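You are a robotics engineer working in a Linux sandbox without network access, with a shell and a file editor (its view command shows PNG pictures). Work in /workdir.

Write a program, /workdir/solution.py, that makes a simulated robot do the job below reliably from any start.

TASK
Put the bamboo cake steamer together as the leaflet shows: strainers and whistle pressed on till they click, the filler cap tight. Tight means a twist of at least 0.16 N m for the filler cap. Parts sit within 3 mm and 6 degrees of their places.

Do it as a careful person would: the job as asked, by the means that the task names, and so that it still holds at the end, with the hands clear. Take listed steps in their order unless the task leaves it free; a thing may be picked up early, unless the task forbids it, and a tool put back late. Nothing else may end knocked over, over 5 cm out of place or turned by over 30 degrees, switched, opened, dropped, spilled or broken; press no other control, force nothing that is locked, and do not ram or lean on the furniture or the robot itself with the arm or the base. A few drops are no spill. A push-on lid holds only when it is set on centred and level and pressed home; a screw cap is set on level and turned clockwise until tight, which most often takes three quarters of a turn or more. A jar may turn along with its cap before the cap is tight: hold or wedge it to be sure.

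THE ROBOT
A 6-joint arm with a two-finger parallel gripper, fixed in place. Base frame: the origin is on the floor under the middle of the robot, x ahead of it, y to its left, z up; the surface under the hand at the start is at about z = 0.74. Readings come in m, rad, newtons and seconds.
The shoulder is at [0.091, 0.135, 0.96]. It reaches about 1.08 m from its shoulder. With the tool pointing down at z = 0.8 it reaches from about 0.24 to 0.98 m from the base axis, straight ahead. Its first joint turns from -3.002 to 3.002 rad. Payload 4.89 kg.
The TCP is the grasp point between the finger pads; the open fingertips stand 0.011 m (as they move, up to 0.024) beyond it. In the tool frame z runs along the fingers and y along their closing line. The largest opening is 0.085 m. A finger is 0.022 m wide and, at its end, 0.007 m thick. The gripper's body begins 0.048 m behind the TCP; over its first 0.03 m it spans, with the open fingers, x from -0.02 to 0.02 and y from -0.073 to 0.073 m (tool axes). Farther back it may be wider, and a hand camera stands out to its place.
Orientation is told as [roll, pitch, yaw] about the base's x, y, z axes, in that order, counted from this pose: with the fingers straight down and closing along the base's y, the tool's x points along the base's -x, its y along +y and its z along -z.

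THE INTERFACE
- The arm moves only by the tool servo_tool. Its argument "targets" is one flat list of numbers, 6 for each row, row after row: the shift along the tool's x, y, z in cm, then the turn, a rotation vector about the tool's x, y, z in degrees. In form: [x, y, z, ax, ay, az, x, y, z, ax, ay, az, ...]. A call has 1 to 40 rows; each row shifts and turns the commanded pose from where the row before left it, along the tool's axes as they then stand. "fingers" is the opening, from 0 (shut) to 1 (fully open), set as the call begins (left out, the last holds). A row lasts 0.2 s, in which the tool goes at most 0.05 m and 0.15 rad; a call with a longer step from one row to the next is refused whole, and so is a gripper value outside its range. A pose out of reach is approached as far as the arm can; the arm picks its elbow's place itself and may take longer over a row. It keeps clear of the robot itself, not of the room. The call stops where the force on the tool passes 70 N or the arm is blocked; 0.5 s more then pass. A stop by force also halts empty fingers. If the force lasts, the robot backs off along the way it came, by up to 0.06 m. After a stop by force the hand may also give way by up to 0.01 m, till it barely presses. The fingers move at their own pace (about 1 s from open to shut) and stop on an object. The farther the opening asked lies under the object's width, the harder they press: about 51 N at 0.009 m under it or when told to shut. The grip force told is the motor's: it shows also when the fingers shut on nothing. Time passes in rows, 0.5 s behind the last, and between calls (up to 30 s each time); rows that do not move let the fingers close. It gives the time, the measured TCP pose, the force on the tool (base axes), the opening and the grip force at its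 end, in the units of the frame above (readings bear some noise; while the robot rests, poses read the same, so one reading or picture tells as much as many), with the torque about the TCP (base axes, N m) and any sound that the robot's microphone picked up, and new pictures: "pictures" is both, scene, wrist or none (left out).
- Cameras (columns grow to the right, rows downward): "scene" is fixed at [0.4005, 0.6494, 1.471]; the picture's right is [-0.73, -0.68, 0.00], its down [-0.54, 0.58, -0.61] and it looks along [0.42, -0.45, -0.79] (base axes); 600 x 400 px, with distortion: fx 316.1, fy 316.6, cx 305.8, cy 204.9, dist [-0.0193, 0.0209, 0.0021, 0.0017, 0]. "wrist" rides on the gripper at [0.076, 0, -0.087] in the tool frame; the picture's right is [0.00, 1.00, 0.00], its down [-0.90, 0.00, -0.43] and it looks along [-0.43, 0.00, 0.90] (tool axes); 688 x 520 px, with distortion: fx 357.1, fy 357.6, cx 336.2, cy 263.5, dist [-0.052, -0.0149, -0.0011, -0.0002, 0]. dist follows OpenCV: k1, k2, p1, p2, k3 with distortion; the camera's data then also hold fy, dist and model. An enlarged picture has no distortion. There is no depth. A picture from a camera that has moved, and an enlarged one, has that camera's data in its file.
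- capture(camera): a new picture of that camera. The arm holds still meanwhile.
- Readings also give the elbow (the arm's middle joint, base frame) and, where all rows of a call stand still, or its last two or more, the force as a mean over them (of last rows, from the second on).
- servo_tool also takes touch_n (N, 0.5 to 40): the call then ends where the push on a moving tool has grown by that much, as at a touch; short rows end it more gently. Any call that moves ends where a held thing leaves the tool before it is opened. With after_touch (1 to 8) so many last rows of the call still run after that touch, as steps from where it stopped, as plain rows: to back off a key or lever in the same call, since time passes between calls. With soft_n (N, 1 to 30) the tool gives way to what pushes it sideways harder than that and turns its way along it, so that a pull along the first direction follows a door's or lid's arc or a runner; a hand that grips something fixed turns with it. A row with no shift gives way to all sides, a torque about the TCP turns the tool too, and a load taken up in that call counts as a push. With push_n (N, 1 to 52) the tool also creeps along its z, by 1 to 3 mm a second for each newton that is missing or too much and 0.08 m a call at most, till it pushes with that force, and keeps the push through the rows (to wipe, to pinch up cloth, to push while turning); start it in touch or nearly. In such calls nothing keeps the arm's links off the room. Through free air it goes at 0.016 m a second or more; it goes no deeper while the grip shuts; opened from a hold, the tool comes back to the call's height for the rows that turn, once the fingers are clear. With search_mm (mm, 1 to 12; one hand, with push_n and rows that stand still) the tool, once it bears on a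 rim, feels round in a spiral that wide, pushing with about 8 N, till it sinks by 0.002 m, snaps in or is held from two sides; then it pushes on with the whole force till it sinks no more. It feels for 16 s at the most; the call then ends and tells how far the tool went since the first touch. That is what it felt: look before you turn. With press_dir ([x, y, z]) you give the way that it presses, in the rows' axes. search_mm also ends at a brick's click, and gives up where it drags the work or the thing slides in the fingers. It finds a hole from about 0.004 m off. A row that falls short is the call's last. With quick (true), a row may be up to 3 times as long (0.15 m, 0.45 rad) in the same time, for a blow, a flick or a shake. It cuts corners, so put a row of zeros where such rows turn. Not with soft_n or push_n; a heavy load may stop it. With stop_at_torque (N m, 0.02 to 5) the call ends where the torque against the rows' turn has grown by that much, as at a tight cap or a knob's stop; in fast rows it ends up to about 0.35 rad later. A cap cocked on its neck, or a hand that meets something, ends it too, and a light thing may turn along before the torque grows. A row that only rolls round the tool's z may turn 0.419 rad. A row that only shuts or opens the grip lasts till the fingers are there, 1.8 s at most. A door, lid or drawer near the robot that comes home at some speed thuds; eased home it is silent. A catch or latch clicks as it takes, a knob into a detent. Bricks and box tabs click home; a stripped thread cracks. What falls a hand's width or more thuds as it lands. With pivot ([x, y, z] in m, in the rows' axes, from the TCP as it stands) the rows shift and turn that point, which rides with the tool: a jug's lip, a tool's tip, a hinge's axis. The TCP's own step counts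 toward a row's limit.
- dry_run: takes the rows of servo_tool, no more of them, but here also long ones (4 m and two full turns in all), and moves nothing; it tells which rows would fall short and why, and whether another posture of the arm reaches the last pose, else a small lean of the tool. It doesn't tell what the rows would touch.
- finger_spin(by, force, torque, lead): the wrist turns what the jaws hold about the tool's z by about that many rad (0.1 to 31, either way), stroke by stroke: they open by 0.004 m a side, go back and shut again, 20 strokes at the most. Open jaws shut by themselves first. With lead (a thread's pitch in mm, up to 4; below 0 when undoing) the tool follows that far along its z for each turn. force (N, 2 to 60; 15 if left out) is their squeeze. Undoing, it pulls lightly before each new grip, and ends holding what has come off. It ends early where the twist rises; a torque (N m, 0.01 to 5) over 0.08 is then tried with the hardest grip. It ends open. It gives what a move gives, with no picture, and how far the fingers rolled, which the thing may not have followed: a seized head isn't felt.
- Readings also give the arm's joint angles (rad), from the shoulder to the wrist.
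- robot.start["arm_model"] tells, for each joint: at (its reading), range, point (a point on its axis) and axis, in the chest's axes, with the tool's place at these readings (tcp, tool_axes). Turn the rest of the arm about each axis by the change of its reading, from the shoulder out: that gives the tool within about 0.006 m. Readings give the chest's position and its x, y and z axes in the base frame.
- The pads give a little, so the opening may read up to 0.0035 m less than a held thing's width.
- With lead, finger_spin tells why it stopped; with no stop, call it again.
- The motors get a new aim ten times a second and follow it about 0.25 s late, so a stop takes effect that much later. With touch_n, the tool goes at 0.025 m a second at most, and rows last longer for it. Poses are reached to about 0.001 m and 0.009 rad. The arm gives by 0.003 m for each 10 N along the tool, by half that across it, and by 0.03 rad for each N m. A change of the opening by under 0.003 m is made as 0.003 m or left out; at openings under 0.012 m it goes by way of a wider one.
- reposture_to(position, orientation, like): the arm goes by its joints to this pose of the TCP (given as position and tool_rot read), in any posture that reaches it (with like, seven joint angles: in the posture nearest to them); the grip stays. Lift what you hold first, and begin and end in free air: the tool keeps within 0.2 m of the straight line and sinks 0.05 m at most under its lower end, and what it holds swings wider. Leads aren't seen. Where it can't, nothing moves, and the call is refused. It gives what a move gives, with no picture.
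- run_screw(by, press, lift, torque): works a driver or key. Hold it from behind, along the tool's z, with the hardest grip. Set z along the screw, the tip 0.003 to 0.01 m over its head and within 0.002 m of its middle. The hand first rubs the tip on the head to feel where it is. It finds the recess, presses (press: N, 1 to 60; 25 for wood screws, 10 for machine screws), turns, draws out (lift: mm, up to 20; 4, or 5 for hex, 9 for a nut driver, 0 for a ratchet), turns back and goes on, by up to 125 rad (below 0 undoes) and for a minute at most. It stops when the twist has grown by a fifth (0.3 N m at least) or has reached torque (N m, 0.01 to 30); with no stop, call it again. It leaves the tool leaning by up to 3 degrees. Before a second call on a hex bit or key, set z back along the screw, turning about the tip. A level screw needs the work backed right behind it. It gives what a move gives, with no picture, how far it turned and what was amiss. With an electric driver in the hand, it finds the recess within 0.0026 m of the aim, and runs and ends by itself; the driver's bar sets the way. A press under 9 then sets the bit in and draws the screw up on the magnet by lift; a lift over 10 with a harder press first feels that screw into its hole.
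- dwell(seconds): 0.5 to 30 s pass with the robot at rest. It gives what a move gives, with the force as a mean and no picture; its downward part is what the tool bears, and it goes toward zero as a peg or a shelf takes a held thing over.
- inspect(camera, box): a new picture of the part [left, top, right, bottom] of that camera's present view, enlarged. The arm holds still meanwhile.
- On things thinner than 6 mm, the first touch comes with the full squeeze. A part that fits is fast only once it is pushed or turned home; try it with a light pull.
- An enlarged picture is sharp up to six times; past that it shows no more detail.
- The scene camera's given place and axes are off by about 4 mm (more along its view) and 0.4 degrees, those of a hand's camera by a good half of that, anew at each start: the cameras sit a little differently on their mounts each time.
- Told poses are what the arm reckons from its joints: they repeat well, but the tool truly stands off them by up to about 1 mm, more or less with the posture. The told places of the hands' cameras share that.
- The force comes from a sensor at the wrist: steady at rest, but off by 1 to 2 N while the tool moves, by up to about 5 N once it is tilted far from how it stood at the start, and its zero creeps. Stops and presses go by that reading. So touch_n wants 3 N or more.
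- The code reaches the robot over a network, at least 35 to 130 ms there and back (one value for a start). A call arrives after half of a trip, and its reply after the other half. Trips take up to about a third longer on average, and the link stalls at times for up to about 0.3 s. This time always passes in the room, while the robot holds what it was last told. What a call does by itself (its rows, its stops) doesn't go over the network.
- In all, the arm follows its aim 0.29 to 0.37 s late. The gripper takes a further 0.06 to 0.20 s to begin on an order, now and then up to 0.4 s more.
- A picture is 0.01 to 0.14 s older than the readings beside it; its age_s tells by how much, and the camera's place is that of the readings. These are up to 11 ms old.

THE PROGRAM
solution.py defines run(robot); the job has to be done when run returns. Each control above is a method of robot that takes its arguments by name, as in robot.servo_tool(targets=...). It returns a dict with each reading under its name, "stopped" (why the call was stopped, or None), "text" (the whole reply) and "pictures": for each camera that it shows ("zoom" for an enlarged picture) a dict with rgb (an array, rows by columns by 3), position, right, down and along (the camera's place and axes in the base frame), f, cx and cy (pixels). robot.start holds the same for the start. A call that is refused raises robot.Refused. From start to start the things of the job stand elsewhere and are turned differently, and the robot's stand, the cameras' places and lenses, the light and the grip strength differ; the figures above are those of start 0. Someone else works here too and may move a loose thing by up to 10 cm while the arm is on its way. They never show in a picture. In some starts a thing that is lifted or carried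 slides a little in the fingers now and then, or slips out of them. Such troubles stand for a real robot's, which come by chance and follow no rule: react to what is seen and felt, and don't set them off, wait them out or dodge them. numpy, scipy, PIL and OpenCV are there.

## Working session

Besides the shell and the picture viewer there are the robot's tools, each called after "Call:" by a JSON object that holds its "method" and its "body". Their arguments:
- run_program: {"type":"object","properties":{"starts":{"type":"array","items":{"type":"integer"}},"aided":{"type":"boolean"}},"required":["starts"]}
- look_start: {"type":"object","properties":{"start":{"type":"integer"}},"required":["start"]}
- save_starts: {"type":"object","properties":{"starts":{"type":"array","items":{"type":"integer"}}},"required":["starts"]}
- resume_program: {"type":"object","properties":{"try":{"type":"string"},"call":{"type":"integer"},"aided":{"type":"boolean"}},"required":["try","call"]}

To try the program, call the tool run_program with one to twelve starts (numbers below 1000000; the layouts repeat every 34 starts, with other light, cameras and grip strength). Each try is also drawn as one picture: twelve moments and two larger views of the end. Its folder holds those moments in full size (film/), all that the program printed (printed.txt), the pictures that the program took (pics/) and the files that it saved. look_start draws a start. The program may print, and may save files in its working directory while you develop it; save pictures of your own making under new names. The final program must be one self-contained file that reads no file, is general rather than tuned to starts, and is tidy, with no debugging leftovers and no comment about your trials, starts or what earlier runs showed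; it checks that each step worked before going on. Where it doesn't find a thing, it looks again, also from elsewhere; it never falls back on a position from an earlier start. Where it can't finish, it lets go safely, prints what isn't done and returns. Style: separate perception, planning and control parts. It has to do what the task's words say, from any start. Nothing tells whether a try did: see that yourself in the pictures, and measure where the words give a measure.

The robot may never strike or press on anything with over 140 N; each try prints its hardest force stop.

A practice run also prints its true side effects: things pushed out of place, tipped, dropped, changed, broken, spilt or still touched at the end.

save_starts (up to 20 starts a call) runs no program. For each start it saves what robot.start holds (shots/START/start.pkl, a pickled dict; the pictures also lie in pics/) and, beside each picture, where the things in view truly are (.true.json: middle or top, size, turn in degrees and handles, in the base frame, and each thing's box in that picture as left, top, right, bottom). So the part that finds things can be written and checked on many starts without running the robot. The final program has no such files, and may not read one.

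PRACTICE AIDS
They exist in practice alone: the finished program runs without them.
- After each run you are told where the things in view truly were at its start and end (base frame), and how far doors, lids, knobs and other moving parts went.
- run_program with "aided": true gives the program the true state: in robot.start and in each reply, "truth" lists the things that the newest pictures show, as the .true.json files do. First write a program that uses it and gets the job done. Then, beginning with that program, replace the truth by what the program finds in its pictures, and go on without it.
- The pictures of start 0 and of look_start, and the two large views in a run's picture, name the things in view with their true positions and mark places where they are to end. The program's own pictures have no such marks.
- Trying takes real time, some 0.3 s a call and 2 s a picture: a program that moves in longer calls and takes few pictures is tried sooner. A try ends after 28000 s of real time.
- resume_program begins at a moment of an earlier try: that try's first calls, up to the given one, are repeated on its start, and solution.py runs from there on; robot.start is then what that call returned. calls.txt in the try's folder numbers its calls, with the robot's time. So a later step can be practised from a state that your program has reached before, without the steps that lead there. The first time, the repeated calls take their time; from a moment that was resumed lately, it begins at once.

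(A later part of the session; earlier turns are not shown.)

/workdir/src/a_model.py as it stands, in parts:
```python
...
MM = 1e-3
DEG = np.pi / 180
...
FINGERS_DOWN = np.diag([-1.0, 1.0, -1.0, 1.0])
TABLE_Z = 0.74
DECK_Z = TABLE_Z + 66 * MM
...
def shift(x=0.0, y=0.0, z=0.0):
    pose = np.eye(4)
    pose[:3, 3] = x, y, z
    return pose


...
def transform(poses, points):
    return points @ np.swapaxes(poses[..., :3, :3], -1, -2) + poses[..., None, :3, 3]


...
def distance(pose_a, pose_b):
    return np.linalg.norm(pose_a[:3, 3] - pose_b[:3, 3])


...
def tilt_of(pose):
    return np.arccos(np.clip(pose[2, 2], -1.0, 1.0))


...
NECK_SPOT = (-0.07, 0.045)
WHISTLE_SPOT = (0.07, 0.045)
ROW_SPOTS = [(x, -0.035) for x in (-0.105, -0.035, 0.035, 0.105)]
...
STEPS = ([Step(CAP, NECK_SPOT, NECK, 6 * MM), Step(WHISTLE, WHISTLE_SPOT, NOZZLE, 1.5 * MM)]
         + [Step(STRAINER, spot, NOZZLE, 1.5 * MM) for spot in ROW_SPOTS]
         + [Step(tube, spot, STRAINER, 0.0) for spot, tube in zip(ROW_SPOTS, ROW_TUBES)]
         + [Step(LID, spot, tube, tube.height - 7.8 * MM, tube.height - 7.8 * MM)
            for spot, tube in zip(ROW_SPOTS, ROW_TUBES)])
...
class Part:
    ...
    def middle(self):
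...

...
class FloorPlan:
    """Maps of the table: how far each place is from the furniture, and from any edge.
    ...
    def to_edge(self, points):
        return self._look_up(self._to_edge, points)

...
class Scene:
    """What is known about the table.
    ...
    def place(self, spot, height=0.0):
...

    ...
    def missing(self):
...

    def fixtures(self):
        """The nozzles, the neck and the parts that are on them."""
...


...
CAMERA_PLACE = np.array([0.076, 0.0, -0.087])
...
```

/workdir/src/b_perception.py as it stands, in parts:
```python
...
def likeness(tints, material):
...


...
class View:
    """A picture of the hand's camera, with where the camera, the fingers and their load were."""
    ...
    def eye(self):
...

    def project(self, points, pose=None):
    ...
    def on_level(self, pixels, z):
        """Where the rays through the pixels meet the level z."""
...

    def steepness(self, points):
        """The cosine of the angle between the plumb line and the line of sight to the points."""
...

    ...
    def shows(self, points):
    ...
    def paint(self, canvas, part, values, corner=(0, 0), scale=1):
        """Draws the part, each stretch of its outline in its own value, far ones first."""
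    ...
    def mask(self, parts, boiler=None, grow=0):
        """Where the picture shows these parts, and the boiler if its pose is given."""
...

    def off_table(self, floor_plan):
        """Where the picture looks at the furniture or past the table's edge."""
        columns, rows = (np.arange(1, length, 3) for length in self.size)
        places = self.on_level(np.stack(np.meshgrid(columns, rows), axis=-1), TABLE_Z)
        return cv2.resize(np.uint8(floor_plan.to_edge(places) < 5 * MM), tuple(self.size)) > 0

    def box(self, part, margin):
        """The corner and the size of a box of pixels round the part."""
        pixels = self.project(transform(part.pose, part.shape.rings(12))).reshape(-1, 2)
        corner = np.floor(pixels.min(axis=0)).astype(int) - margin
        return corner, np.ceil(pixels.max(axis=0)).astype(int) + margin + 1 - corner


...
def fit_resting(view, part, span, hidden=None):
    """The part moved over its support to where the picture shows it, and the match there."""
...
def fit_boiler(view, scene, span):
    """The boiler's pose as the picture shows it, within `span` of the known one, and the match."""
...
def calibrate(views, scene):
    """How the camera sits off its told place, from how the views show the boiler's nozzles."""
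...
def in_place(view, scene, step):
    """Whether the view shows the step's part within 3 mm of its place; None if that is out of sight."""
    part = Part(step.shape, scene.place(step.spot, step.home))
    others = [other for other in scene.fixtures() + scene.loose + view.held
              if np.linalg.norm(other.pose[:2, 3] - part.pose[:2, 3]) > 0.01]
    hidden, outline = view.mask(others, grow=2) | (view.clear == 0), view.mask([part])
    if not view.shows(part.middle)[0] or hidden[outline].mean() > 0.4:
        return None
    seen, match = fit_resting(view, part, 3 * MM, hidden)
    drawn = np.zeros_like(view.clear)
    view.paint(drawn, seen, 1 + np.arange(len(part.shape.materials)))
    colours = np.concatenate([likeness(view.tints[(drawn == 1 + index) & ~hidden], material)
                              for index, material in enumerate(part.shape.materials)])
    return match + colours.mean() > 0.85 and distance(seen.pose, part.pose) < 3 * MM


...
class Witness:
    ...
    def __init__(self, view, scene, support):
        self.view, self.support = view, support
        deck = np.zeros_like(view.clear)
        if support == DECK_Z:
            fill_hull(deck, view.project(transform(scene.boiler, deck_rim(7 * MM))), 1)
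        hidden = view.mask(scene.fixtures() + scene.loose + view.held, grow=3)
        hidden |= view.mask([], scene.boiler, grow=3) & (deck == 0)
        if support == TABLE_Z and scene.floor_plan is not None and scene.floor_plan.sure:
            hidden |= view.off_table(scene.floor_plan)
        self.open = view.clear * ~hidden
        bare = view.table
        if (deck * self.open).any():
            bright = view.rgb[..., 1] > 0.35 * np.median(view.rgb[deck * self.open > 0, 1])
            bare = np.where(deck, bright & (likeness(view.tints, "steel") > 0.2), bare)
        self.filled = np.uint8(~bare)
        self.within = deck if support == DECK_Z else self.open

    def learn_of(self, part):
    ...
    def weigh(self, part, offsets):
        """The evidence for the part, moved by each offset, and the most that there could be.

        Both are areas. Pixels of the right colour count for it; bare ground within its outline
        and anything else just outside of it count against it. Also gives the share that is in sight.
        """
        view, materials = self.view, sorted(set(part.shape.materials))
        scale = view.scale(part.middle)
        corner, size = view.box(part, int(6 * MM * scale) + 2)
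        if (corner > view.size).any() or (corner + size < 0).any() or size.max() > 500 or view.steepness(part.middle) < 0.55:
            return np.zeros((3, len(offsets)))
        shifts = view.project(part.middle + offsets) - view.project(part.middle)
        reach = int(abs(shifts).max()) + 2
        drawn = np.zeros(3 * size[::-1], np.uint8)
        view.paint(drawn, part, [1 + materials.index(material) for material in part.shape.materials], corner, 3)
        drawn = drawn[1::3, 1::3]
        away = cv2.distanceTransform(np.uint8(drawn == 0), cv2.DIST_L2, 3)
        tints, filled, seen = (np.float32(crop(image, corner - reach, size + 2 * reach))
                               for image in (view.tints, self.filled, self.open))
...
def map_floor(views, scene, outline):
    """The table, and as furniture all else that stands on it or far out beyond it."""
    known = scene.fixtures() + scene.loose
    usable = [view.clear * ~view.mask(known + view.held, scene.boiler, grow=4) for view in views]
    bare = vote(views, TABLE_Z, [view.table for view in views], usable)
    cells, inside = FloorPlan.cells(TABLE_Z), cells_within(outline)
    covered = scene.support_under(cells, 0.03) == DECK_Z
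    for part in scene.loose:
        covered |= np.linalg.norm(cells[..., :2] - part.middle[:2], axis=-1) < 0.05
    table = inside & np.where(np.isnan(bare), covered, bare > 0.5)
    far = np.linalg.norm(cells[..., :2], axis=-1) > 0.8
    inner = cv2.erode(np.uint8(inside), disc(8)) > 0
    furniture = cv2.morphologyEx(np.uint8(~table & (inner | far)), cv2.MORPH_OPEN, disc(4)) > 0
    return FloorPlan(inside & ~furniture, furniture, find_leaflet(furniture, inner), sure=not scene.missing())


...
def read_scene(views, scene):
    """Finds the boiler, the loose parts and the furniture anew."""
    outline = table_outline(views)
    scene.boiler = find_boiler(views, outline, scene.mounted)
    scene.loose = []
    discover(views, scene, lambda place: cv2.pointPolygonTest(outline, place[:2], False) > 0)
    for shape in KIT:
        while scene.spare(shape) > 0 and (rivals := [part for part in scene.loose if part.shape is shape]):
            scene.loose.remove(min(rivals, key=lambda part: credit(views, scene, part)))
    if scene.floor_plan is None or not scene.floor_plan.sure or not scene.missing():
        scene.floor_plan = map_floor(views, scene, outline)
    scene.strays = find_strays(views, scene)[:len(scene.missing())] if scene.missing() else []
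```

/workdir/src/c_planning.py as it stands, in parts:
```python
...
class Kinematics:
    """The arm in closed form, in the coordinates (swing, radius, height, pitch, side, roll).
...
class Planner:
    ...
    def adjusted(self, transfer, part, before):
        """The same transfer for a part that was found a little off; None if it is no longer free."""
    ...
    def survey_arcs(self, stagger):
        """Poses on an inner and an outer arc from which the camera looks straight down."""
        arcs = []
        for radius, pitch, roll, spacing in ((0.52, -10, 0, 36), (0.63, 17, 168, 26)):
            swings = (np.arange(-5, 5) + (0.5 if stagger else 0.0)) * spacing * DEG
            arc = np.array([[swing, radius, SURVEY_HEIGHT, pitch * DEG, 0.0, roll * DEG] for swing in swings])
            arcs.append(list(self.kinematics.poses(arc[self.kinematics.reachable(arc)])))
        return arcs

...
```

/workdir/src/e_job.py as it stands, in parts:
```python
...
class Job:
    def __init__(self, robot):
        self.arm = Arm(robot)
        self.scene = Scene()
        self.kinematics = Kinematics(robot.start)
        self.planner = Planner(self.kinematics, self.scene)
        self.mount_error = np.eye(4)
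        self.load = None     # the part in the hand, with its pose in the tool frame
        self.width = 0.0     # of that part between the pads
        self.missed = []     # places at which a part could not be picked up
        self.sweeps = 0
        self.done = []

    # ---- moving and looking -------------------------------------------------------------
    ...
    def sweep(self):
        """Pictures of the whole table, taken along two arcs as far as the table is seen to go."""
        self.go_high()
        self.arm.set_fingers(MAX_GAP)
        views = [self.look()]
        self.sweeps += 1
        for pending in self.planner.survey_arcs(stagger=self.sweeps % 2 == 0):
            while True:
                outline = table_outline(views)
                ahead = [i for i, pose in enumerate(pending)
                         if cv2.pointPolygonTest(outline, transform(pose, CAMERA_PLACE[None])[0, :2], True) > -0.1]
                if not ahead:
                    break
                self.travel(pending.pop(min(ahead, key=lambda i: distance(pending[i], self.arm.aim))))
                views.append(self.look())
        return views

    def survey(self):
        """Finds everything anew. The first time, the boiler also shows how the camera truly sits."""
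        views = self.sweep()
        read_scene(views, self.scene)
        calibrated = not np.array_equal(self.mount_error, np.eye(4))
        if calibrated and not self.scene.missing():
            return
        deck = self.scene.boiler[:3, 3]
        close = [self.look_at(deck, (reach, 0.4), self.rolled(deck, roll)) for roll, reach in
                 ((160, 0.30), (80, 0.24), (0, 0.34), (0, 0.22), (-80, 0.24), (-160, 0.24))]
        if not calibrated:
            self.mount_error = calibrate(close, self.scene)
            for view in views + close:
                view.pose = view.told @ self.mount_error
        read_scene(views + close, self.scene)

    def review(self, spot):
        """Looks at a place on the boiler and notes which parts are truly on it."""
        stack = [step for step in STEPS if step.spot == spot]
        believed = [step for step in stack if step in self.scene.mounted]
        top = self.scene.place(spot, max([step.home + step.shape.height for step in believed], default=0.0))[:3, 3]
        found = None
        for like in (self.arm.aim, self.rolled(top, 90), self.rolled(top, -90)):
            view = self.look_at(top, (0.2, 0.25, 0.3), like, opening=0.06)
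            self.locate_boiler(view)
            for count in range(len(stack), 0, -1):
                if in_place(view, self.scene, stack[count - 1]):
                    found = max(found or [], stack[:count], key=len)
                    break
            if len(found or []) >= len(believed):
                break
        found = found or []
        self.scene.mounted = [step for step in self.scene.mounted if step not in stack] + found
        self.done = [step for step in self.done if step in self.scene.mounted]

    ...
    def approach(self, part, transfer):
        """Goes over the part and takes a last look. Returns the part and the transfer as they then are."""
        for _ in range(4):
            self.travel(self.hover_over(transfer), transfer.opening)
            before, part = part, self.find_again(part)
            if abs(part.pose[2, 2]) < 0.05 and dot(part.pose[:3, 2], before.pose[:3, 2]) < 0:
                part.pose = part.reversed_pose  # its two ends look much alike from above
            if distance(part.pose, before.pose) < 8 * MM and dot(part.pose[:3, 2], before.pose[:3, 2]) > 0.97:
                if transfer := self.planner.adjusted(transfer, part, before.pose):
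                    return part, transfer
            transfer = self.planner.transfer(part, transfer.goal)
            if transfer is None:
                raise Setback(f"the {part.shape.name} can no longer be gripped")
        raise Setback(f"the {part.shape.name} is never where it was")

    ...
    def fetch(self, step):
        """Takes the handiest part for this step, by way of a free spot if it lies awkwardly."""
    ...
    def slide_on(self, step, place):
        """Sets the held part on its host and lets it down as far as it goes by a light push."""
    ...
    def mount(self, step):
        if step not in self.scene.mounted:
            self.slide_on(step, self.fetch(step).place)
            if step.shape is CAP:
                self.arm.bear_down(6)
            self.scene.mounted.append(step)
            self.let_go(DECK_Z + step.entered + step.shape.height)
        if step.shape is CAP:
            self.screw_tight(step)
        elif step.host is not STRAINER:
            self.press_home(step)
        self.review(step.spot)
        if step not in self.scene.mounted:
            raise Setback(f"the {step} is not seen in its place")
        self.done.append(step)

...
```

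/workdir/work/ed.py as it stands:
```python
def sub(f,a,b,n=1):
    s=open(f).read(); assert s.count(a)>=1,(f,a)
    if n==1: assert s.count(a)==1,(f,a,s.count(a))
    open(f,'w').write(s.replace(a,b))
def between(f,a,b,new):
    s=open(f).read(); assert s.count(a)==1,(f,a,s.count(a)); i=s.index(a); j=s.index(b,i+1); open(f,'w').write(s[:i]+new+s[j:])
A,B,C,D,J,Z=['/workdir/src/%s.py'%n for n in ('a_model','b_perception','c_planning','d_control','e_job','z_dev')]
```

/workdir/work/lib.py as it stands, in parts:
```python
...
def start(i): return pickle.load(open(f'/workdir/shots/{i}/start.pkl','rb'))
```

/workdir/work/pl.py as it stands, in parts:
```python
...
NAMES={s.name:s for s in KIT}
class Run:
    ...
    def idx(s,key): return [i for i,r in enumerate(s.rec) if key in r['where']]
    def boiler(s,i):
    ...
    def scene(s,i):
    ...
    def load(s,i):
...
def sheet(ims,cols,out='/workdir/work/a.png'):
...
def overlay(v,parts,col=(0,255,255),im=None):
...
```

```bash
cd /workdir; cat >> work/pl.py <<'EOF'

CAM=shift(0.076,0,-0.087); CAM[:3,:3]=np.column_stack([[0,1,0],[-0.902,0,-0.432],[-0.432,0,0.902]])
class Raw:
    """a run without rec.pkl"""
    def __init__(s,d):
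        s.d='/workdir/runs/'+d
        s.files=sorted((f for f in glob.glob(s.d+'/pics/*.png') if not os.path.basename(f).startswith('000')),key=lambda f:int(os.path.basename(f).split('_')[0]))
        s.err=np.eye(4)
        st=lib.start(0); p=st['pictures']['wrist']
        T=shift(*st['position']); T[:3,:3]=Rotation.from_euler('xyz',st['tool_rot']).as_matrix()@FINGERS_DOWN[:3,:3]
        s.cam=np.linalg.inv(T)@s.told(p)
    def told(s,p):
        T=shift(*p['position']); T[:3,:3]=Rotation.from_matrix(np.column_stack([p['right'],p['down'],p['along']])).as_matrix(); return T
    def tool(s,i): return s.told(lib.load(s.files[i]))@np.linalg.inv(s.cam)
    def view(s,i,gap=0.085): return View(lib.load(s.files[i]),s.tool(i),gap,s.err)
    def list(s):
        for i,f in enumerate(s.files): print(i,os.path.basename(f)[:-10],np.round(s.tool(i)[:3,3],3),end=' | ' if i%4<3 else '\n')
EOF
cd work; python3 -c "
from pl import *
Raw('015_start36').list()"
```

```text
0 003 [0.417 0.368 1.16 ] | 1 006 [0.449 0.446 1.16 ] | 2 008 [0.637 0.133 1.16 ] | 3 013 [ 0.605 -0.231  1.16 ]
4 016 [ 0.835 -0.228  1.159] | 5 021 [0.858 0.135 1.16 ] | 6 026 [0.717 0.47  1.16 ] | 7 028 [0.445 0.71  1.161]
8 031 [0.615 0.427 1.018] | 9 033 [0.678 0.419 0.958] | 10 036 [0.684 0.479 1.057] | 11 040 [0.695 0.486 0.938]
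12 043 [0.631 0.51  0.958] | 13 045 [0.595 0.455 0.958] | 14 048 [0.632 0.675 0.856] | 15 056 [0.624 0.532 0.911]
16 112 [0.571 0.558 0.936] | 17 117 [0.745 0.222 0.858] | 18 130 [0.64  0.035 0.857] | 19 139 [0.765 0.535 0.91 ]
20 154 [0.769 0.492 0.964] | 21 156 [0.692 0.268 0.856] | 22 163 [0.593 0.45  0.91 ] | 23 180 [0.591 0.448 0.939]
24 182 [0.547 0.657 0.856] | 25 189 [0.672 0.422 0.91 ] | 26 204 [0.665 0.446 0.939] | 27 206 [0.492 0.321 0.856]
28 217 [0.492 0.321 1.16 ] | 29 221 [0.568 0.305 1.16 ] | 30 226 [ 0.65  -0.051  1.161] | 31 228 [ 0.508 -0.389  1.16 ]
32 234 [0.291 0.544 1.16 ] | 33 236 [0.275 0.778 1.16 ] | 34 242 [0.595 0.606 1.16 ] | 35 244 [0.805 0.31  1.16 ]
36 248 [ 0.867 -0.048  1.16 ] | 37 254 [0.644 0.386 0.918] | 38 257 [0.644 0.386 1.16 ] | 39 261 [0.448 0.446 1.16 ]
40 265 [0.637 0.133 1.16 ] | 41 267 [ 0.606 -0.232  1.16 ] | 42 272 [ 0.836 -0.228  1.16 ] | 43 274 [0.858 0.134 1.16 ]
44 276 [0.718 0.47  1.16 ] | 45 278 [0.445 0.71  1.16 ] | 46 285 [0.385 0.634 1.16 ] | 47 287 [0.292 0.544 1.16 ]
48 291 [0.568 0.305 1.16 ] | 49 293 [ 0.65  -0.052  1.16 ] | 50 297 [ 0.507 -0.388  1.16 ] | 51 302 [ 0.867 -0.048  1.16 ]
52 304 [0.806 0.31  1.16 ] | 53 308 [0.595 0.605 1.16 ] | 54 313 [0.276 0.778 1.16 ] | 55 318 [0.625 0.368 1.003]
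56 320 [0.707 0.375 1.021] | 57 322 [0.657 0.475 1.021] | 58 325 [0.613 0.451 1.159] | 59 327 [0.449 0.447 1.16 ]
60 329 [0.638 0.133 1.16 ] | 61 333 [ 0.605 -0.231  1.16 ] | 62 339 [ 0.836 -0.228  1.16 ] | 63 343 [0.857 0.135 1.161]
64 345 [0.717 0.469 1.161] | 65 349 [0.445 0.711 1.16 ] | 66 354 [0.433 0.366 0.855] | 67 362 [0.737 0.45  0.91 ]
68 377 [0.735 0.448 0.939] | 69 381 [0.789 0.04  0.856] | 70 387 [0.809 0.409 0.91 ] | 71 404 [0.808 0.445 0.939]
72 406 [0.775 0.314 0.854] | 73 416 [0.597 0.442 0.919] | 74 424 [0.596 0.443 0.973] | 75 430 [0.681 0.607 0.853]
76 438 [0.672 0.421 0.919] | 77 449 [0.67  0.421 0.974] | 78 453 [0.601 0.243 0.856] | 79 465 [0.739 0.435 0.949]
80 473 [0.739 0.435 0.998] | 81 478 [0.764 0.602 0.856] | 82 484 [0.809 0.427 0.949] | 83 492 [0.811 0.428 0.998]
84 496 [0.528 0.596 0.858] | 85 505 [0.603 0.418 0.954] | 86 517 [0.595 0.441 0.998] | 87 521 [0.542 0.742 0.858]
88 530 [0.672 0.42  0.954] | 89 542 [0.669 0.432 0.998] | 90 546 [0.493 0.114 0.861] | 91 552 [0.743 0.424 0.978]
92 565 [0.735 0.448 1.022] | 93 573 [0.672 0.009 1.16 ] | 94 575 [ 0.649 -0.052  1.16 ] | 95 577 [0.567 0.304 1.16 ]
96 579 [0.292 0.544 1.161] | 97 583 [ 0.507 -0.388  1.161] | 98 588 [ 0.866 -0.048  1.16 ] | 99 592 [0.806 0.31  1.16 ]
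100 596 [0.595 0.606 1.16 ] | 101 600 [0.275 0.778 1.16 ] | 102 604 [0.557 0.364 0.979] | 103 608 [0.486 0.36  0.979]
104 612 [0.695 0.37  0.98 ] | 105 615 [0.625 0.368 1.004] | 106 619 [0.85  0.099 0.861] | 107 624 [0.85  0.014 0.888]
108 626 [ 0.851 -0.012  1.046] | 109 630 [ 0.77  -0.053  1.16 ] | 110 632 [0.637 0.133 1.16 ] | 111 636 [0.448 0.447 1.16 ]
112 640 [ 0.605 -0.231  1.16 ] | 113 642 [ 0.835 -0.229  1.16 ] | 114 646 [0.857 0.135 1.16 ] | 115 650 [0.718 0.47  1.16 ]
116 652 [0.444 0.71  1.16 ] | 117 654 [0.556 0.364 0.979] | 118 656 [0.486 0.361 0.979] | 119 659 [0.696 0.37  0.98 ]
120 661 [0.626 0.367 1.003] | 121 664 [0.842 0.098 0.858] | 
```

```bash
cd /workdir/work; cat > t10.py <<'EOF'
from pl import *
R=Raw('015_start36')
def show(sc,tag): print(tag,'missing',[s.name for s in sc.missing()],'sure',sc.floor_plan.sure,'strays',[p.middle for p in sc.strays],[(p.shape.name[-8:],np.round(p.middle,3),round(tilt_of(p.pose)/DEG)) for p in sc.loose])
sc=Scene(); V=[R.view(i) for i in range(14)]; read_scene(V[:8],sc); R.err=calibrate(V[8:],sc); V=[R.view(i) for i in range(14)]; read_scene(V,sc); show(sc,'first')
ims=[]
def plan(sc):
    f=sc.floor_plan; im=np.zeros(f.furniture.shape+(3,),np.uint8); im[f._to_edge>0]=(90,160,90); im[f.furniture]=(0,0,200)
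    for p in sc.loose: cv2.circle(im,(int((p.middle[1]+1.2)/0.004),int((p.middle[0]+.1)/0.004)),4,(255,255,255),-1)
    return im[::-1,::-1].copy()
ims.append(plan(sc))
for rng,m in ((range(28,37),4),(range(38,46),4),(range(46,55),5),(range(58,66),5),(range(93,102),13),(range(109,117),13)):
    sc.mounted=STEPS[:m]; read_scene([R.view(i) for i in rng],sc); show(sc,rng); ims.append(plan(sc))
sheet([cv2.resize(i,None,fx=.7,fy=.7) for i in ims],4)
sheet([cv2.resize(cv2.imread(R.files[i]),None,fx=.6,fy=.6) for i in (37,55,56,57,106,107,108,121,92)],3,'b.png')
EOF
python3 t10.py
```

```text
first missing [] sure True strays [] [('tube lid', array([0.491, 0.114, 0.756]), 0), ('strainer', array([0.49 , 0.322, 0.75 ]), 0), ('tube lid', array([0.526, 0.597, 0.756]), 0), ('tube lid', array([0.535, 0.747, 0.756]), 0), ('strainer', array([0.546, 0.658, 0.75 ]), 0), ('boo tube', array([0.6  , 0.244, 0.78 ]), 0), ('tube lid', array([0.615, 0.757, 0.756]), 0), ('ller cap', array([0.632, 0.676, 0.75 ]), 0), ('strainer', array([0.691, 0.269, 0.75 ]), 0), (' whistle', array([0.758, 0.224, 0.751]), 97), ('boo tube', array([0.681, 0.61 , 0.768]), 0), ('strainer', array([0.789, 0.041, 0.75 ]), 0), ('boo tube', array([0.771, 0.314, 0.768]), 0), ('boo tube', array([0.766, 0.603, 0.78 ]), 0)]
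range(28, 37) missing [] sure True strays [] [('strainer', array([0.789, 0.041, 0.75 ]), 0), ('boo tube', array([0.601, 0.243, 0.78 ]), 0), ('strainer', array([0.431, 0.366, 0.75 ]), 0), ('tube lid', array([0.535, 0.746, 0.756]), 0), ('tube lid', array([0.614, 0.756, 0.756]), 0), ('tube lid', array([0.491, 0.114, 0.756]), 0), ('tube lid', array([0.526, 0.597, 0.756]), 0), ('boo tube', array([0.772, 0.315, 0.768]), 0), ('boo tube', array([0.765, 0.603, 0.78 ]), 0), ('boo tube', array([0.68 , 0.609, 0.768]), 0)]
range(38, 46) missing [] sure True strays [] [('tube lid', array([0.527, 0.598, 0.756]), 0), ('boo tube', array([0.772, 0.314, 0.768]), 0), ('boo tube', array([0.602, 0.244, 0.78 ]), 0), ('strainer', array([0.789, 0.042, 0.75 ]), 0), ('strainer', array([0.431, 0.368, 0.75 ]), 0), ('tube lid', array([0.491, 0.114, 0.756]), 0), ('boo tube', array([0.679, 0.609, 0.768]), 0), ('tube lid', array([0.616, 0.756, 0.756]), 0), ('boo tube', array([0.766, 0.603, 0.78 ]), 0), ('tube lid', array([0.537, 0.746, 0.756]), 0)]
range(46, 55) missing [] sure True strays [] [('tube lid', array([0.535, 0.746, 0.756]), 0), ('boo tube', array([0.765, 0.602, 0.78 ]), 0), ('boo tube', array([0.68 , 0.609, 0.768]), 0), ('tube lid', array([0.526, 0.598, 0.756]), 0), ('strainer', array([0.432, 0.366, 0.75 ]), 0), ('tube lid', array([0.492, 0.114, 0.756]), 0), ('tube lid', array([0.614, 0.756, 0.756]), 0), ('boo tube', array([0.601, 0.243, 0.78 ]), 0), ('boo tube', array([0.771, 0.314, 0.768]), 0)]
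range(58, 66) missing [] sure True strays [] [('strainer', array([0.432, 0.366, 0.75 ]), 0), ('boo tube', array([0.765, 0.602, 0.78 ]), 0), ('boo tube', array([0.681, 0.608, 0.768]), 0), ('tube lid', array([0.527, 0.597, 0.756]), 0), ('tube lid', array([0.615, 0.756, 0.756]), 0), ('tube lid', array([0.536, 0.747, 0.756]), 0), ('tube lid', array([0.491, 0.115, 0.756]), 0), ('boo tube', array([0.601, 0.244, 0.78 ]), 0), ('boo tube', array([0.773, 0.314, 0.768]), 0)]
range(93, 102) missing [] sure True strays [] [('tube lid', array([0.614, 0.755, 0.756]), 0)]
range(109, 117) missing [] sure True strays [] [('tube lid', array([0.615, 0.756, 0.756]), 0)]
```

View /workdir/work/b.png

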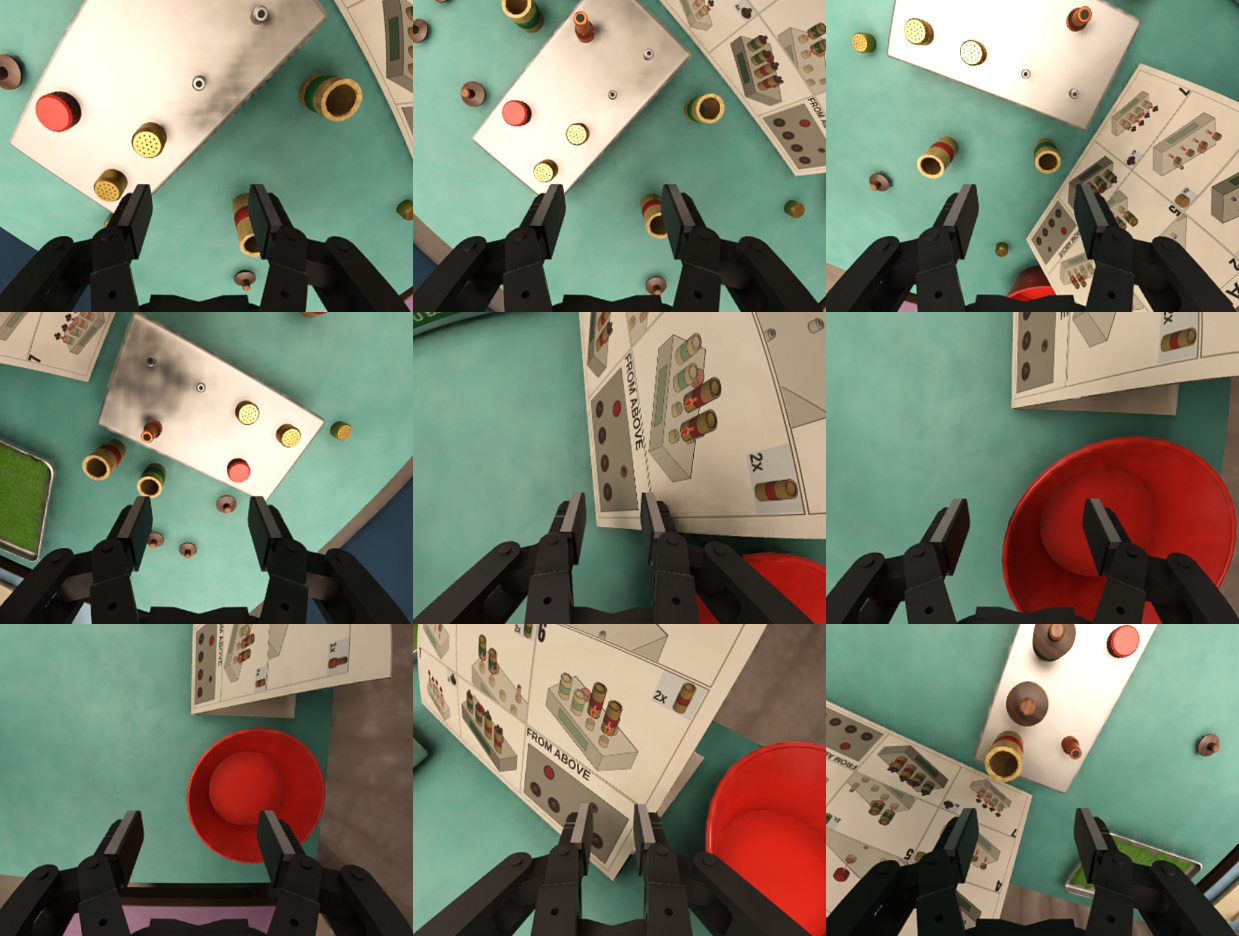

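View /workdir/work/a.png

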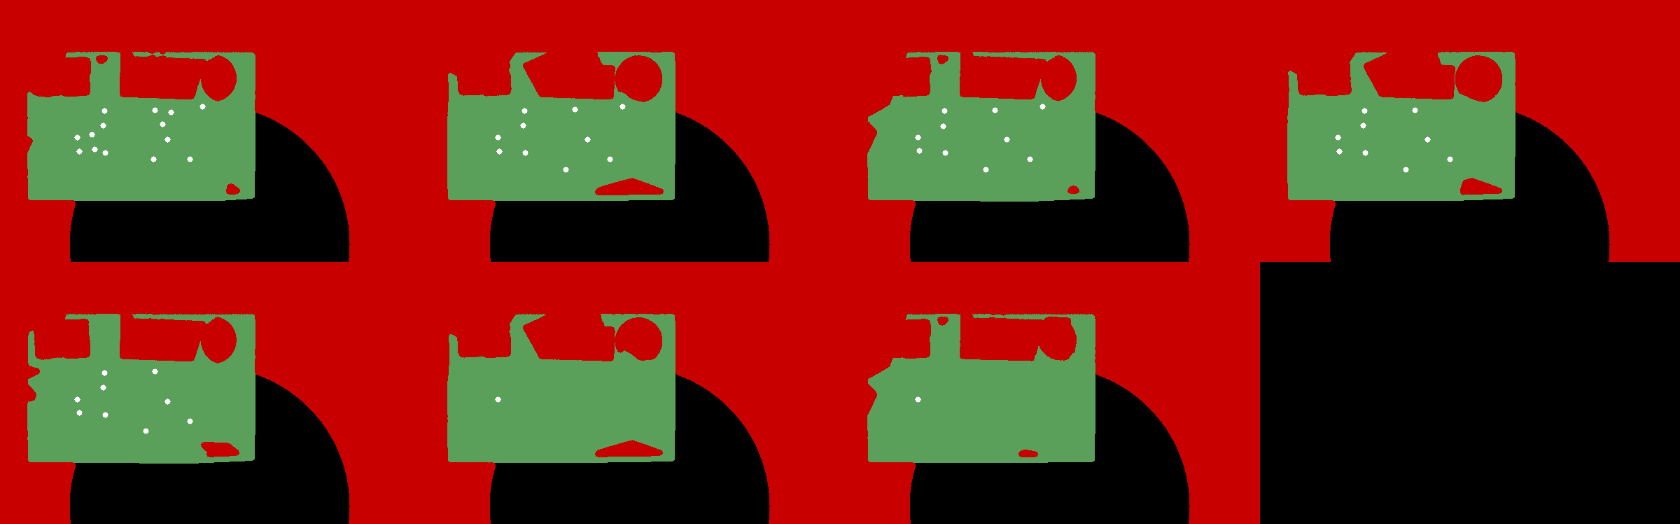

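```bash
cd /workdir/work; cat > t11.py <<'EOF'
from pl import *
R=Raw('015_start36')
def show(sc,tag): print(tag,'missing',[s.name for s in sc.missing()],'sure',sc.floor_plan.sure,'strays',[p.middle for p in sc.strays],[(p.shape.name[-8:],np.round(p.middle,3),round(tilt_of(p.pose)/DEG)) for p in sc.loose])
sc=Scene(); V=[R.view(i) for i in range(14)]; read_scene(V[:8],sc); R.err=calibrate(V[8:],sc); V=[R.view(i) for i in range(14)]; read_scene(V,sc)
sc.mounted=STEPS[:4]; read_scene([R.view(i) for i in range(28,37)],sc)
v=R.view(37,0.06); sc.boiler,m=fit_boiler(v,sc,5*MM); print(m)
ims=[]
for st in STEPS:
    if st.spot==ROW_SPOTS[2]:
        part=Part(st.shape,sc.place(st.spot,st.home)); print(st,in_place(v,sc,st)); ims.append(overlay(v,[part]))
        others = [other for other in sc.fixtures() + sc.loose if np.linalg.norm(other.pose[:2, 3] - part.pose[:2, 3]) > 0.01]
        hidden=v.mask(others, grow=2) | (v.clear == 0); seen,match=fit_resting(v,part,3*MM,hidden); print('  match',match,distance(seen.pose,part.pose))
sc.mounted=STEPS[:4]+[s for s in STEPS if s.spot==ROW_SPOTS[2]]; read_scene([R.view(i) for i in range(38,46)],sc); show(sc,'wrong')
sc.mounted=STEPS[:13]; read_scene([R.view(i) for i in range(93,106)],sc); show(sc,'late')
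ims+= [overlay(R.view(i),sc.loose) for i in (98,106,121)]
sheet([cv2.resize(i,None,fx=.7,fy=.7) for i in ims],3)
EOF
python3 t11.py
```

```text
0.6458292982167914
brass strainer 3 False
  match 0.09055324894211748 0.005249761899362687
tall bamboo tube 3 False
  match 0.04756987277616529 0.003944616584663217
tube lid 3 True
  match 0.10287458374255547 0.002332380757938168
wrong missing [] sure True strays [] [('tube lid', array([0.527, 0.598, 0.756]), 0), ('boo tube', array([0.772, 0.314, 0.768]), 0), ('boo tube', array([0.602, 0.244, 0.78 ]), 0), ('strainer', array([0.431, 0.368, 0.75 ]), 0), ('tube lid', array([0.491, 0.114, 0.756]), 0), ('boo tube', array([0.679, 0.609, 0.768]), 0), ('tube lid', array([0.537, 0.746, 0.756]), 0)]
late missing [] sure True strays [] [('tube lid', array([0.872, 0.083, 0.754]), 126)]
```

View /workdir/work/a.png

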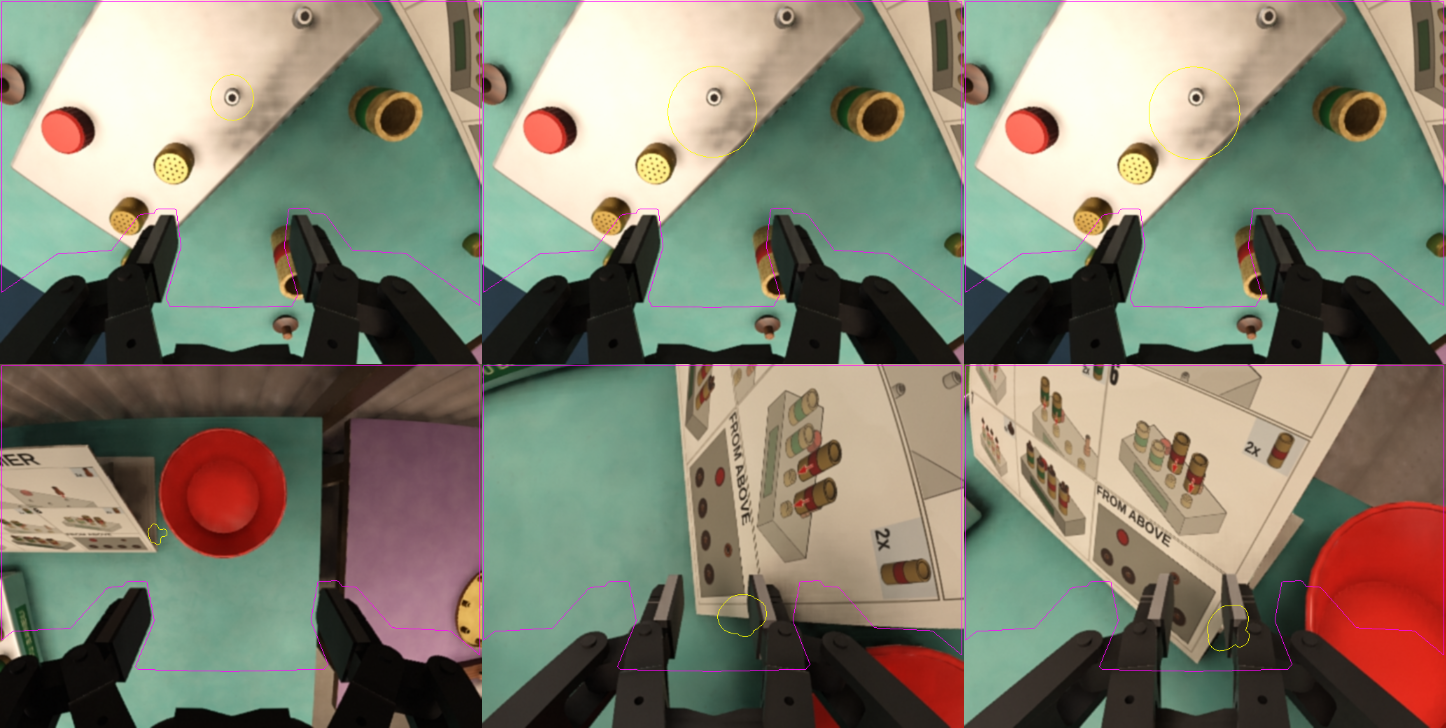

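```bash
cd /workdir/work; cat > t12.py <<'EOF'
# scores of in_place for true and false hypotheses in recorded reviews
from pl import *
def score(view, scene, step):
    part = Part(step.shape, scene.place(step.spot, step.home))
    others = [other for other in scene.fixtures() + scene.loose + view.held if np.linalg.norm(other.pose[:2, 3] - part.pose[:2, 3]) > 0.01]
    hidden, outline = view.mask(others, grow=2) | (view.clear == 0), view.mask([part])
    if not view.shows(part.middle)[0] or hidden[outline].mean() > 0.4: return None
    seen, match = fit_resting(view, part, 3 * MM, hidden)
    drawn = np.zeros_like(view.clear)
    view.paint(drawn, seen, 1 + np.arange(len(part.shape.materials)))
    colours = np.concatenate([likeness(view.tints[(drawn == 1 + index) & ~hidden], material) for index, material in enumerate(part.shape.materials)])
    return match, colours.mean(), distance(seen.pose, part.pose)*1e3
out=[]
for d in sorted(sum((glob.glob('/workdir/runs/%s*'%a) for a in sys.argv[1:]),[])):
    R=Run(d.split('/')[-1])
    for i in R.idx('review')[:40]:
        v=R.view(i); sc=R.scene(min(i+1,len(R.rec)-1)); sc.boiler=R.boiler(i); sc.boiler,m=fit_boiler(v,sc,3*MM)
        ray=v.on_level(v.project(transform(v.tool,(CAMERA_PLACE+0.2*np.array([-0.1,0,1]))[None]))[0],DECK_Z+0.03)
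        spot=min([NECK_SPOT,WHISTLE_SPOT]+ROW_SPOTS,key=lambda s:np.linalg.norm(sc.place(s)[:2,3]-ray[:2]))
        stack=[s for s in STEPS if s.spot==spot]
        there=[any(t['name']==s.shape.name and np.linalg.norm(Part(s.shape,sc.place(s.spot,s.home)).middle-t['centre'])<0.004 for t in R.rec[i]['truth']) for s in stack]
        top=max([k for k in range(len(stack)) if there[k]],default=-1)
        for k,s in enumerate(stack):
            if k>=top and (r:=score(v,sc,s)): out.append((s.shape.name,k==top,*r,d[-7:],i))
pickle.dump(out,open('inplace.pkl','wb'))
for n in NAMES:
    for t in (True,False):
        a=np.array([o[2:5] for o in out if o[0]==n and o[1]==t]).reshape(-1,3)
        if len(a): print(n,t,len(a),'match',np.percentile(a[:,0],[0,5,50,95,100]).round(2),'col',np.percentile(a[:,1],[0,5,50,95,100]).round(2),'sum',np.percentile(a[:,:2].sum(1),[0,5,95,100]).round(2),'d',a[:,2].max().round(1))
EOF
timeout 560 python3 t12.py 012 014
```

```text
filler cap True 24 match [0.62 0.62 0.66 0.69 0.7 ] col [0.58 0.62 0.76 0.88 0.9 ] sum [1.21 1.24 1.56 1.57] d 0.8
filler cap False 24 match [0.21 0.21 0.24 0.3  0.33] col [0.07 0.07 0.09 0.12 0.12] sum [0.29 0.3  0.38 0.41] d 5.7
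steam whistle True 23 match [0.57 0.59 0.65 0.69 0.7 ] col [0.51 0.53 0.59 0.63 0.64] sum [1.12 1.13 1.3  1.3 ] d 0.9
steam whistle False 6 match [0.09 0.09 0.13 0.18 0.18] col [0.04 0.04 0.05 0.05 0.05] sum [0.14 0.15 0.23 0.24] d 5.7
brass strainer True 65 match [0.63 0.65 0.69 0.75 0.76] col [0.65 0.66 0.76 0.83 0.84] sum [1.31 1.33 1.55 1.57] d 0.6
brass strainer False 18 match [0.05 0.05 0.08 0.21 0.22] col [0.13 0.14 0.15 0.16 0.16] sum [0.19 0.19 0.36 0.37] d 5.7
short bamboo tube True 26 match [0.51 0.55 0.58 0.6  0.61] col [0.65 0.69 0.75 0.81 0.84] sum [1.23 1.24 1.39 1.41] d 0.7
short bamboo tube False 37 match [0.04 0.04 0.13 0.24 0.25] col [0.09 0.1  0.32 0.36 0.37] sum [0.12 0.14 0.56 0.57] d 5.7
tall bamboo tube True 32 match [0.53 0.54 0.59 0.61 0.63] col [0.71 0.71 0.79 0.85 0.86] sum [1.26 1.29 1.42 1.44] d 1.7
tall bamboo tube False 46 match [0.03 0.05 0.11 0.23 0.24] col [0.08 0.1  0.24 0.31 0.32] sum [0.13 0.14 0.49 0.51] d 5.7
tube lid True 86 match [0.51 0.53 0.58 0.63 0.65] col [0.7  0.73 0.78 0.82 0.83] sum [1.29 1.3  1.42 1.43] d 1.2
tube lid False 141 match [0.04 0.08 0.21 0.44 0.5 ] col [0.1  0.12 0.38 0.57 0.67] sum [0.33 0.46 0.73 0.79] d 5.7
```

```bash
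cd /workdir/work; python3 - <<'EOF'
import pickle,numpy as np
o=pickle.load(open('inplace.pkl','rb'))
for t in (True,False):
    p=np.sort([x[2]*x[3] for x in o if x[1]==t]); print(t,p[:4].round(3),p[-4:].round(3))
EOF
cat > e4.py <<'EOF'
from ed import *
sub(J,"""                if transfer := self.planner.adjusted(transfer, part, before.pose):
                    return part, transfer
""","""                if adjusted := self.planner.adjusted(transfer, part, before.pose):
                    return part, adjusted
""")
sub(B,"return match + colours.mean() > 0.85 and","return match * colours.mean() > 0.22 and")
sub(J,"        stack = [step for step in STEPS if step.spot == spot]\n","        stack = [step for step in STEPS if step.spot == spot and step in self.begun]\n")
sub(J,"        self.done = []\n","        self.begun = set()\n        self.done = []\n")
sub(J,"""            self.slide_on(step, self.fetch(step).place)
""","""            self.begun.add(step)
            self.slide_on(step, self.fetch(step).place)
""")
sub(B,"""        if support == TABLE_Z and scene.floor_plan is not None and scene.floor_plan.sure:
            hidden |= view.off_table(scene.floor_plan)
""","")
sub(B,"""        self.within = deck if support == DECK_Z else self.open
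""","""        self.within = deck if support == DECK_Z else view.on_table(scene.floor_plan)
""")
between(B,"    def off_table(self, floor_plan):","    def box(",'''    def on_table(self, floor_plan):
        """Where the picture looks at the table and not at the furniture or past its edge, if that is known."""
        if floor_plan is None:
            return self.clear
        columns, rows = (np.arange(1, length, 3) for length in self.size)
        places = self.on_level(np.stack(np.meshgrid(columns, rows), axis=-1), TABLE_Z)
        return cv2.resize(np.uint8(floor_plan.to_edge(places) > 0), tuple(self.size))

''')
EOF
python3 e4.py; cat t9.py | head -3; python3 dr.py 014 | cut -c1-200 | head -90
```

```text
True [0.314 0.316 0.333 0.334] [0.6   0.604 0.605 0.612]
False [0.003 0.003 0.004 0.004] [0.113 0.115 0.12  0.121]
# t9.py run lastpic npics : re-read a survey with the first floor plan
from pl import *
from lib import start
26 cap t90 z17 d18 | whist t97 z77 d5 | strai t90 z15 d2 | strai t0 z76 d3 | short t90 z21 d16 | tall  t90 z21 d8 | lid t126 z80 d6 | lid t127 z14 d29
27 cap t0 z75 d3 | *whist t97 z11 d10 | *whist t97 z11 d0 | *whist t97 z11 d7 | *strai t0 z10 d1 | strai t0 z76 d1 | *strai t0 z10 d0 | *strai t0 z10 d1 | strai t90 z-725 d76
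28 cap t90 z17 d41 | strai t0 z76 d2 | strai t0 z76 d2 | short t90 z21 d5 | tall  t90 z21 d31 | lid t0 z16 d25 | lid t0 z16 d9
29 cap t180 z10 d15
30 cap t0 z75 d3 | whist t97 z11 d22 | strai t90 z15 d9 | strai t0 z10 d23 | short t180 z28 d11 | tall  t90 z87 d3 | lid t0 z16 d11 | lid t0 z16 d7
31 cap t180 z10 d9
32 cap t180 z10 d6
33 cap t158 z80 d4
```

```bash
cd /workdir/work; cat > e5.py <<'EOF'
from ed import *
sub(B,'''    """The table, and as furniture all else that stands on it or far out beyond it."""''','''    """The table, and as furniture all that stands on it and is larger than a part, or lies far out beyond it."""''')
sub(B,"""    return FloorPlan(inside & ~furniture, furniture,""","""    _, labels, stats, _ = cv2.connectedComponentsWithStats(np.uint8(furniture))
    furniture &= stats[labels, cv2.CC_STAT_AREA] * FloorPlan.CELL ** 2 > 0.08 ** 2
    return FloorPlan(inside & ~furniture, furniture,""")
sub(B,"    if scene.floor_plan is None or not scene.floor_plan.sure or not scene.missing():\n","    if scene.floor_plan is None or not scene.floor_plan.sure:\n")
sub(B,"sure=not scene.missing())","sure=len(views) > 0 and not scene.missing())")
sub(B,"sure=len(views) > 0 and not scene.missing())","sure=not scene.missing())")
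sub(C,'''        """Poses on an inner and an outer arc from which the camera looks straight down."""''','''        """Poses on three arcs round the robot from which the camera looks steeply down."""''')
sub(C,"((0.52, -10, 0, 36), (0.63, 17, 168, 26))","((0.52, -10, 0, 36), (0.33, -22, 0, 48), (0.63, 17, 168, 26))")
sub(J,"taken along two arcs as far as","taken along arcs as far as")
sub(J,"""            for view in views + close:
                view.pose = view.told @ self.mount_error
""","""            self.scene.floor_plan = None
            for view in views + close:
                view.pose = view.told @ self.mount_error
""")
sub(B,"""        if (corner > view.size).any() or (corner + size < 0).any() or size.max() > 500 or view.steepness(part.middle) < 0.55:
""","""        outside = (corner > view.size).any() or (corner + size < 0).any()
        if outside or size.max() > 500 or view.steepness(part.middle) < 0.55:
""")
EOF
python3 e5.py; python3 - <<'EOF'
import sys; sys.path.insert(0,'/workdir/work')
from pl import *
k=Kinematics(lib.start(0)); p=Planner(k,Scene())
for arc in p.survey_arcs(False):
    print(len(arc))
    for T in arc[1:4]:
        c=transform(T,CAMERA_PLACE[None])[0]; ax=T[:3,:3]@[-0.43,0,0.9]; g=c+ax*(0.74-c[2])/ax[2]; print('  tcp',T[:3,3],'cam',c,'axis hits',g[:2],'r',np.linalg.norm(g[:2]-k.base[:2]).round(2))
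EOF
```

```text
5
  tcp [ 0.6053 -0.2306  1.16  ] cam [ 0.5569 -0.1955  1.2589] axis hits [ 0.6737 -0.2802] r 0.67
  tcp [0.6366 0.1338 1.16  ] cam [0.5768 0.1338 1.2589] axis hits [0.7211 0.1338] r 0.67
  tcp [0.4477 0.447  1.16  ] cam [0.3994 0.4119 1.2589] axis hits [0.5161 0.4967] r 0.67
5
  tcp [ 0.3819 -0.1572  1.16  ] cam [ 0.3566 -0.1291  1.2691] axis hits [ 0.3785 -0.1534] r 0.35
  tcp [0.3922 0.1338 1.16  ] cam [0.3543 0.1338 1.2691] axis hits [0.387  0.1338] r 0.35
  tcp [0.1827 0.3362 1.16  ] cam [0.1574 0.308  1.2691] axis hits [0.1793 0.3323] r 0.35
9
  tcp [ 0.3569 -0.7513  1.16  ] cam [ 0.3818 -0.7926  1.2649] axis hits [ 0.3197 -0.73  ] r 0.77
  tcp [ 0.6561 -0.5452  1.16  ] cam [ 0.6966 -0.5715  1.2649] axis hits [ 0.6134 -0.5423] r 0.77
  tcp [ 0.8347 -0.2288  1.16  ] cam [ 0.8827 -0.2347  1.2649] axis hits [ 0.795 -0.245] r 0.77
```

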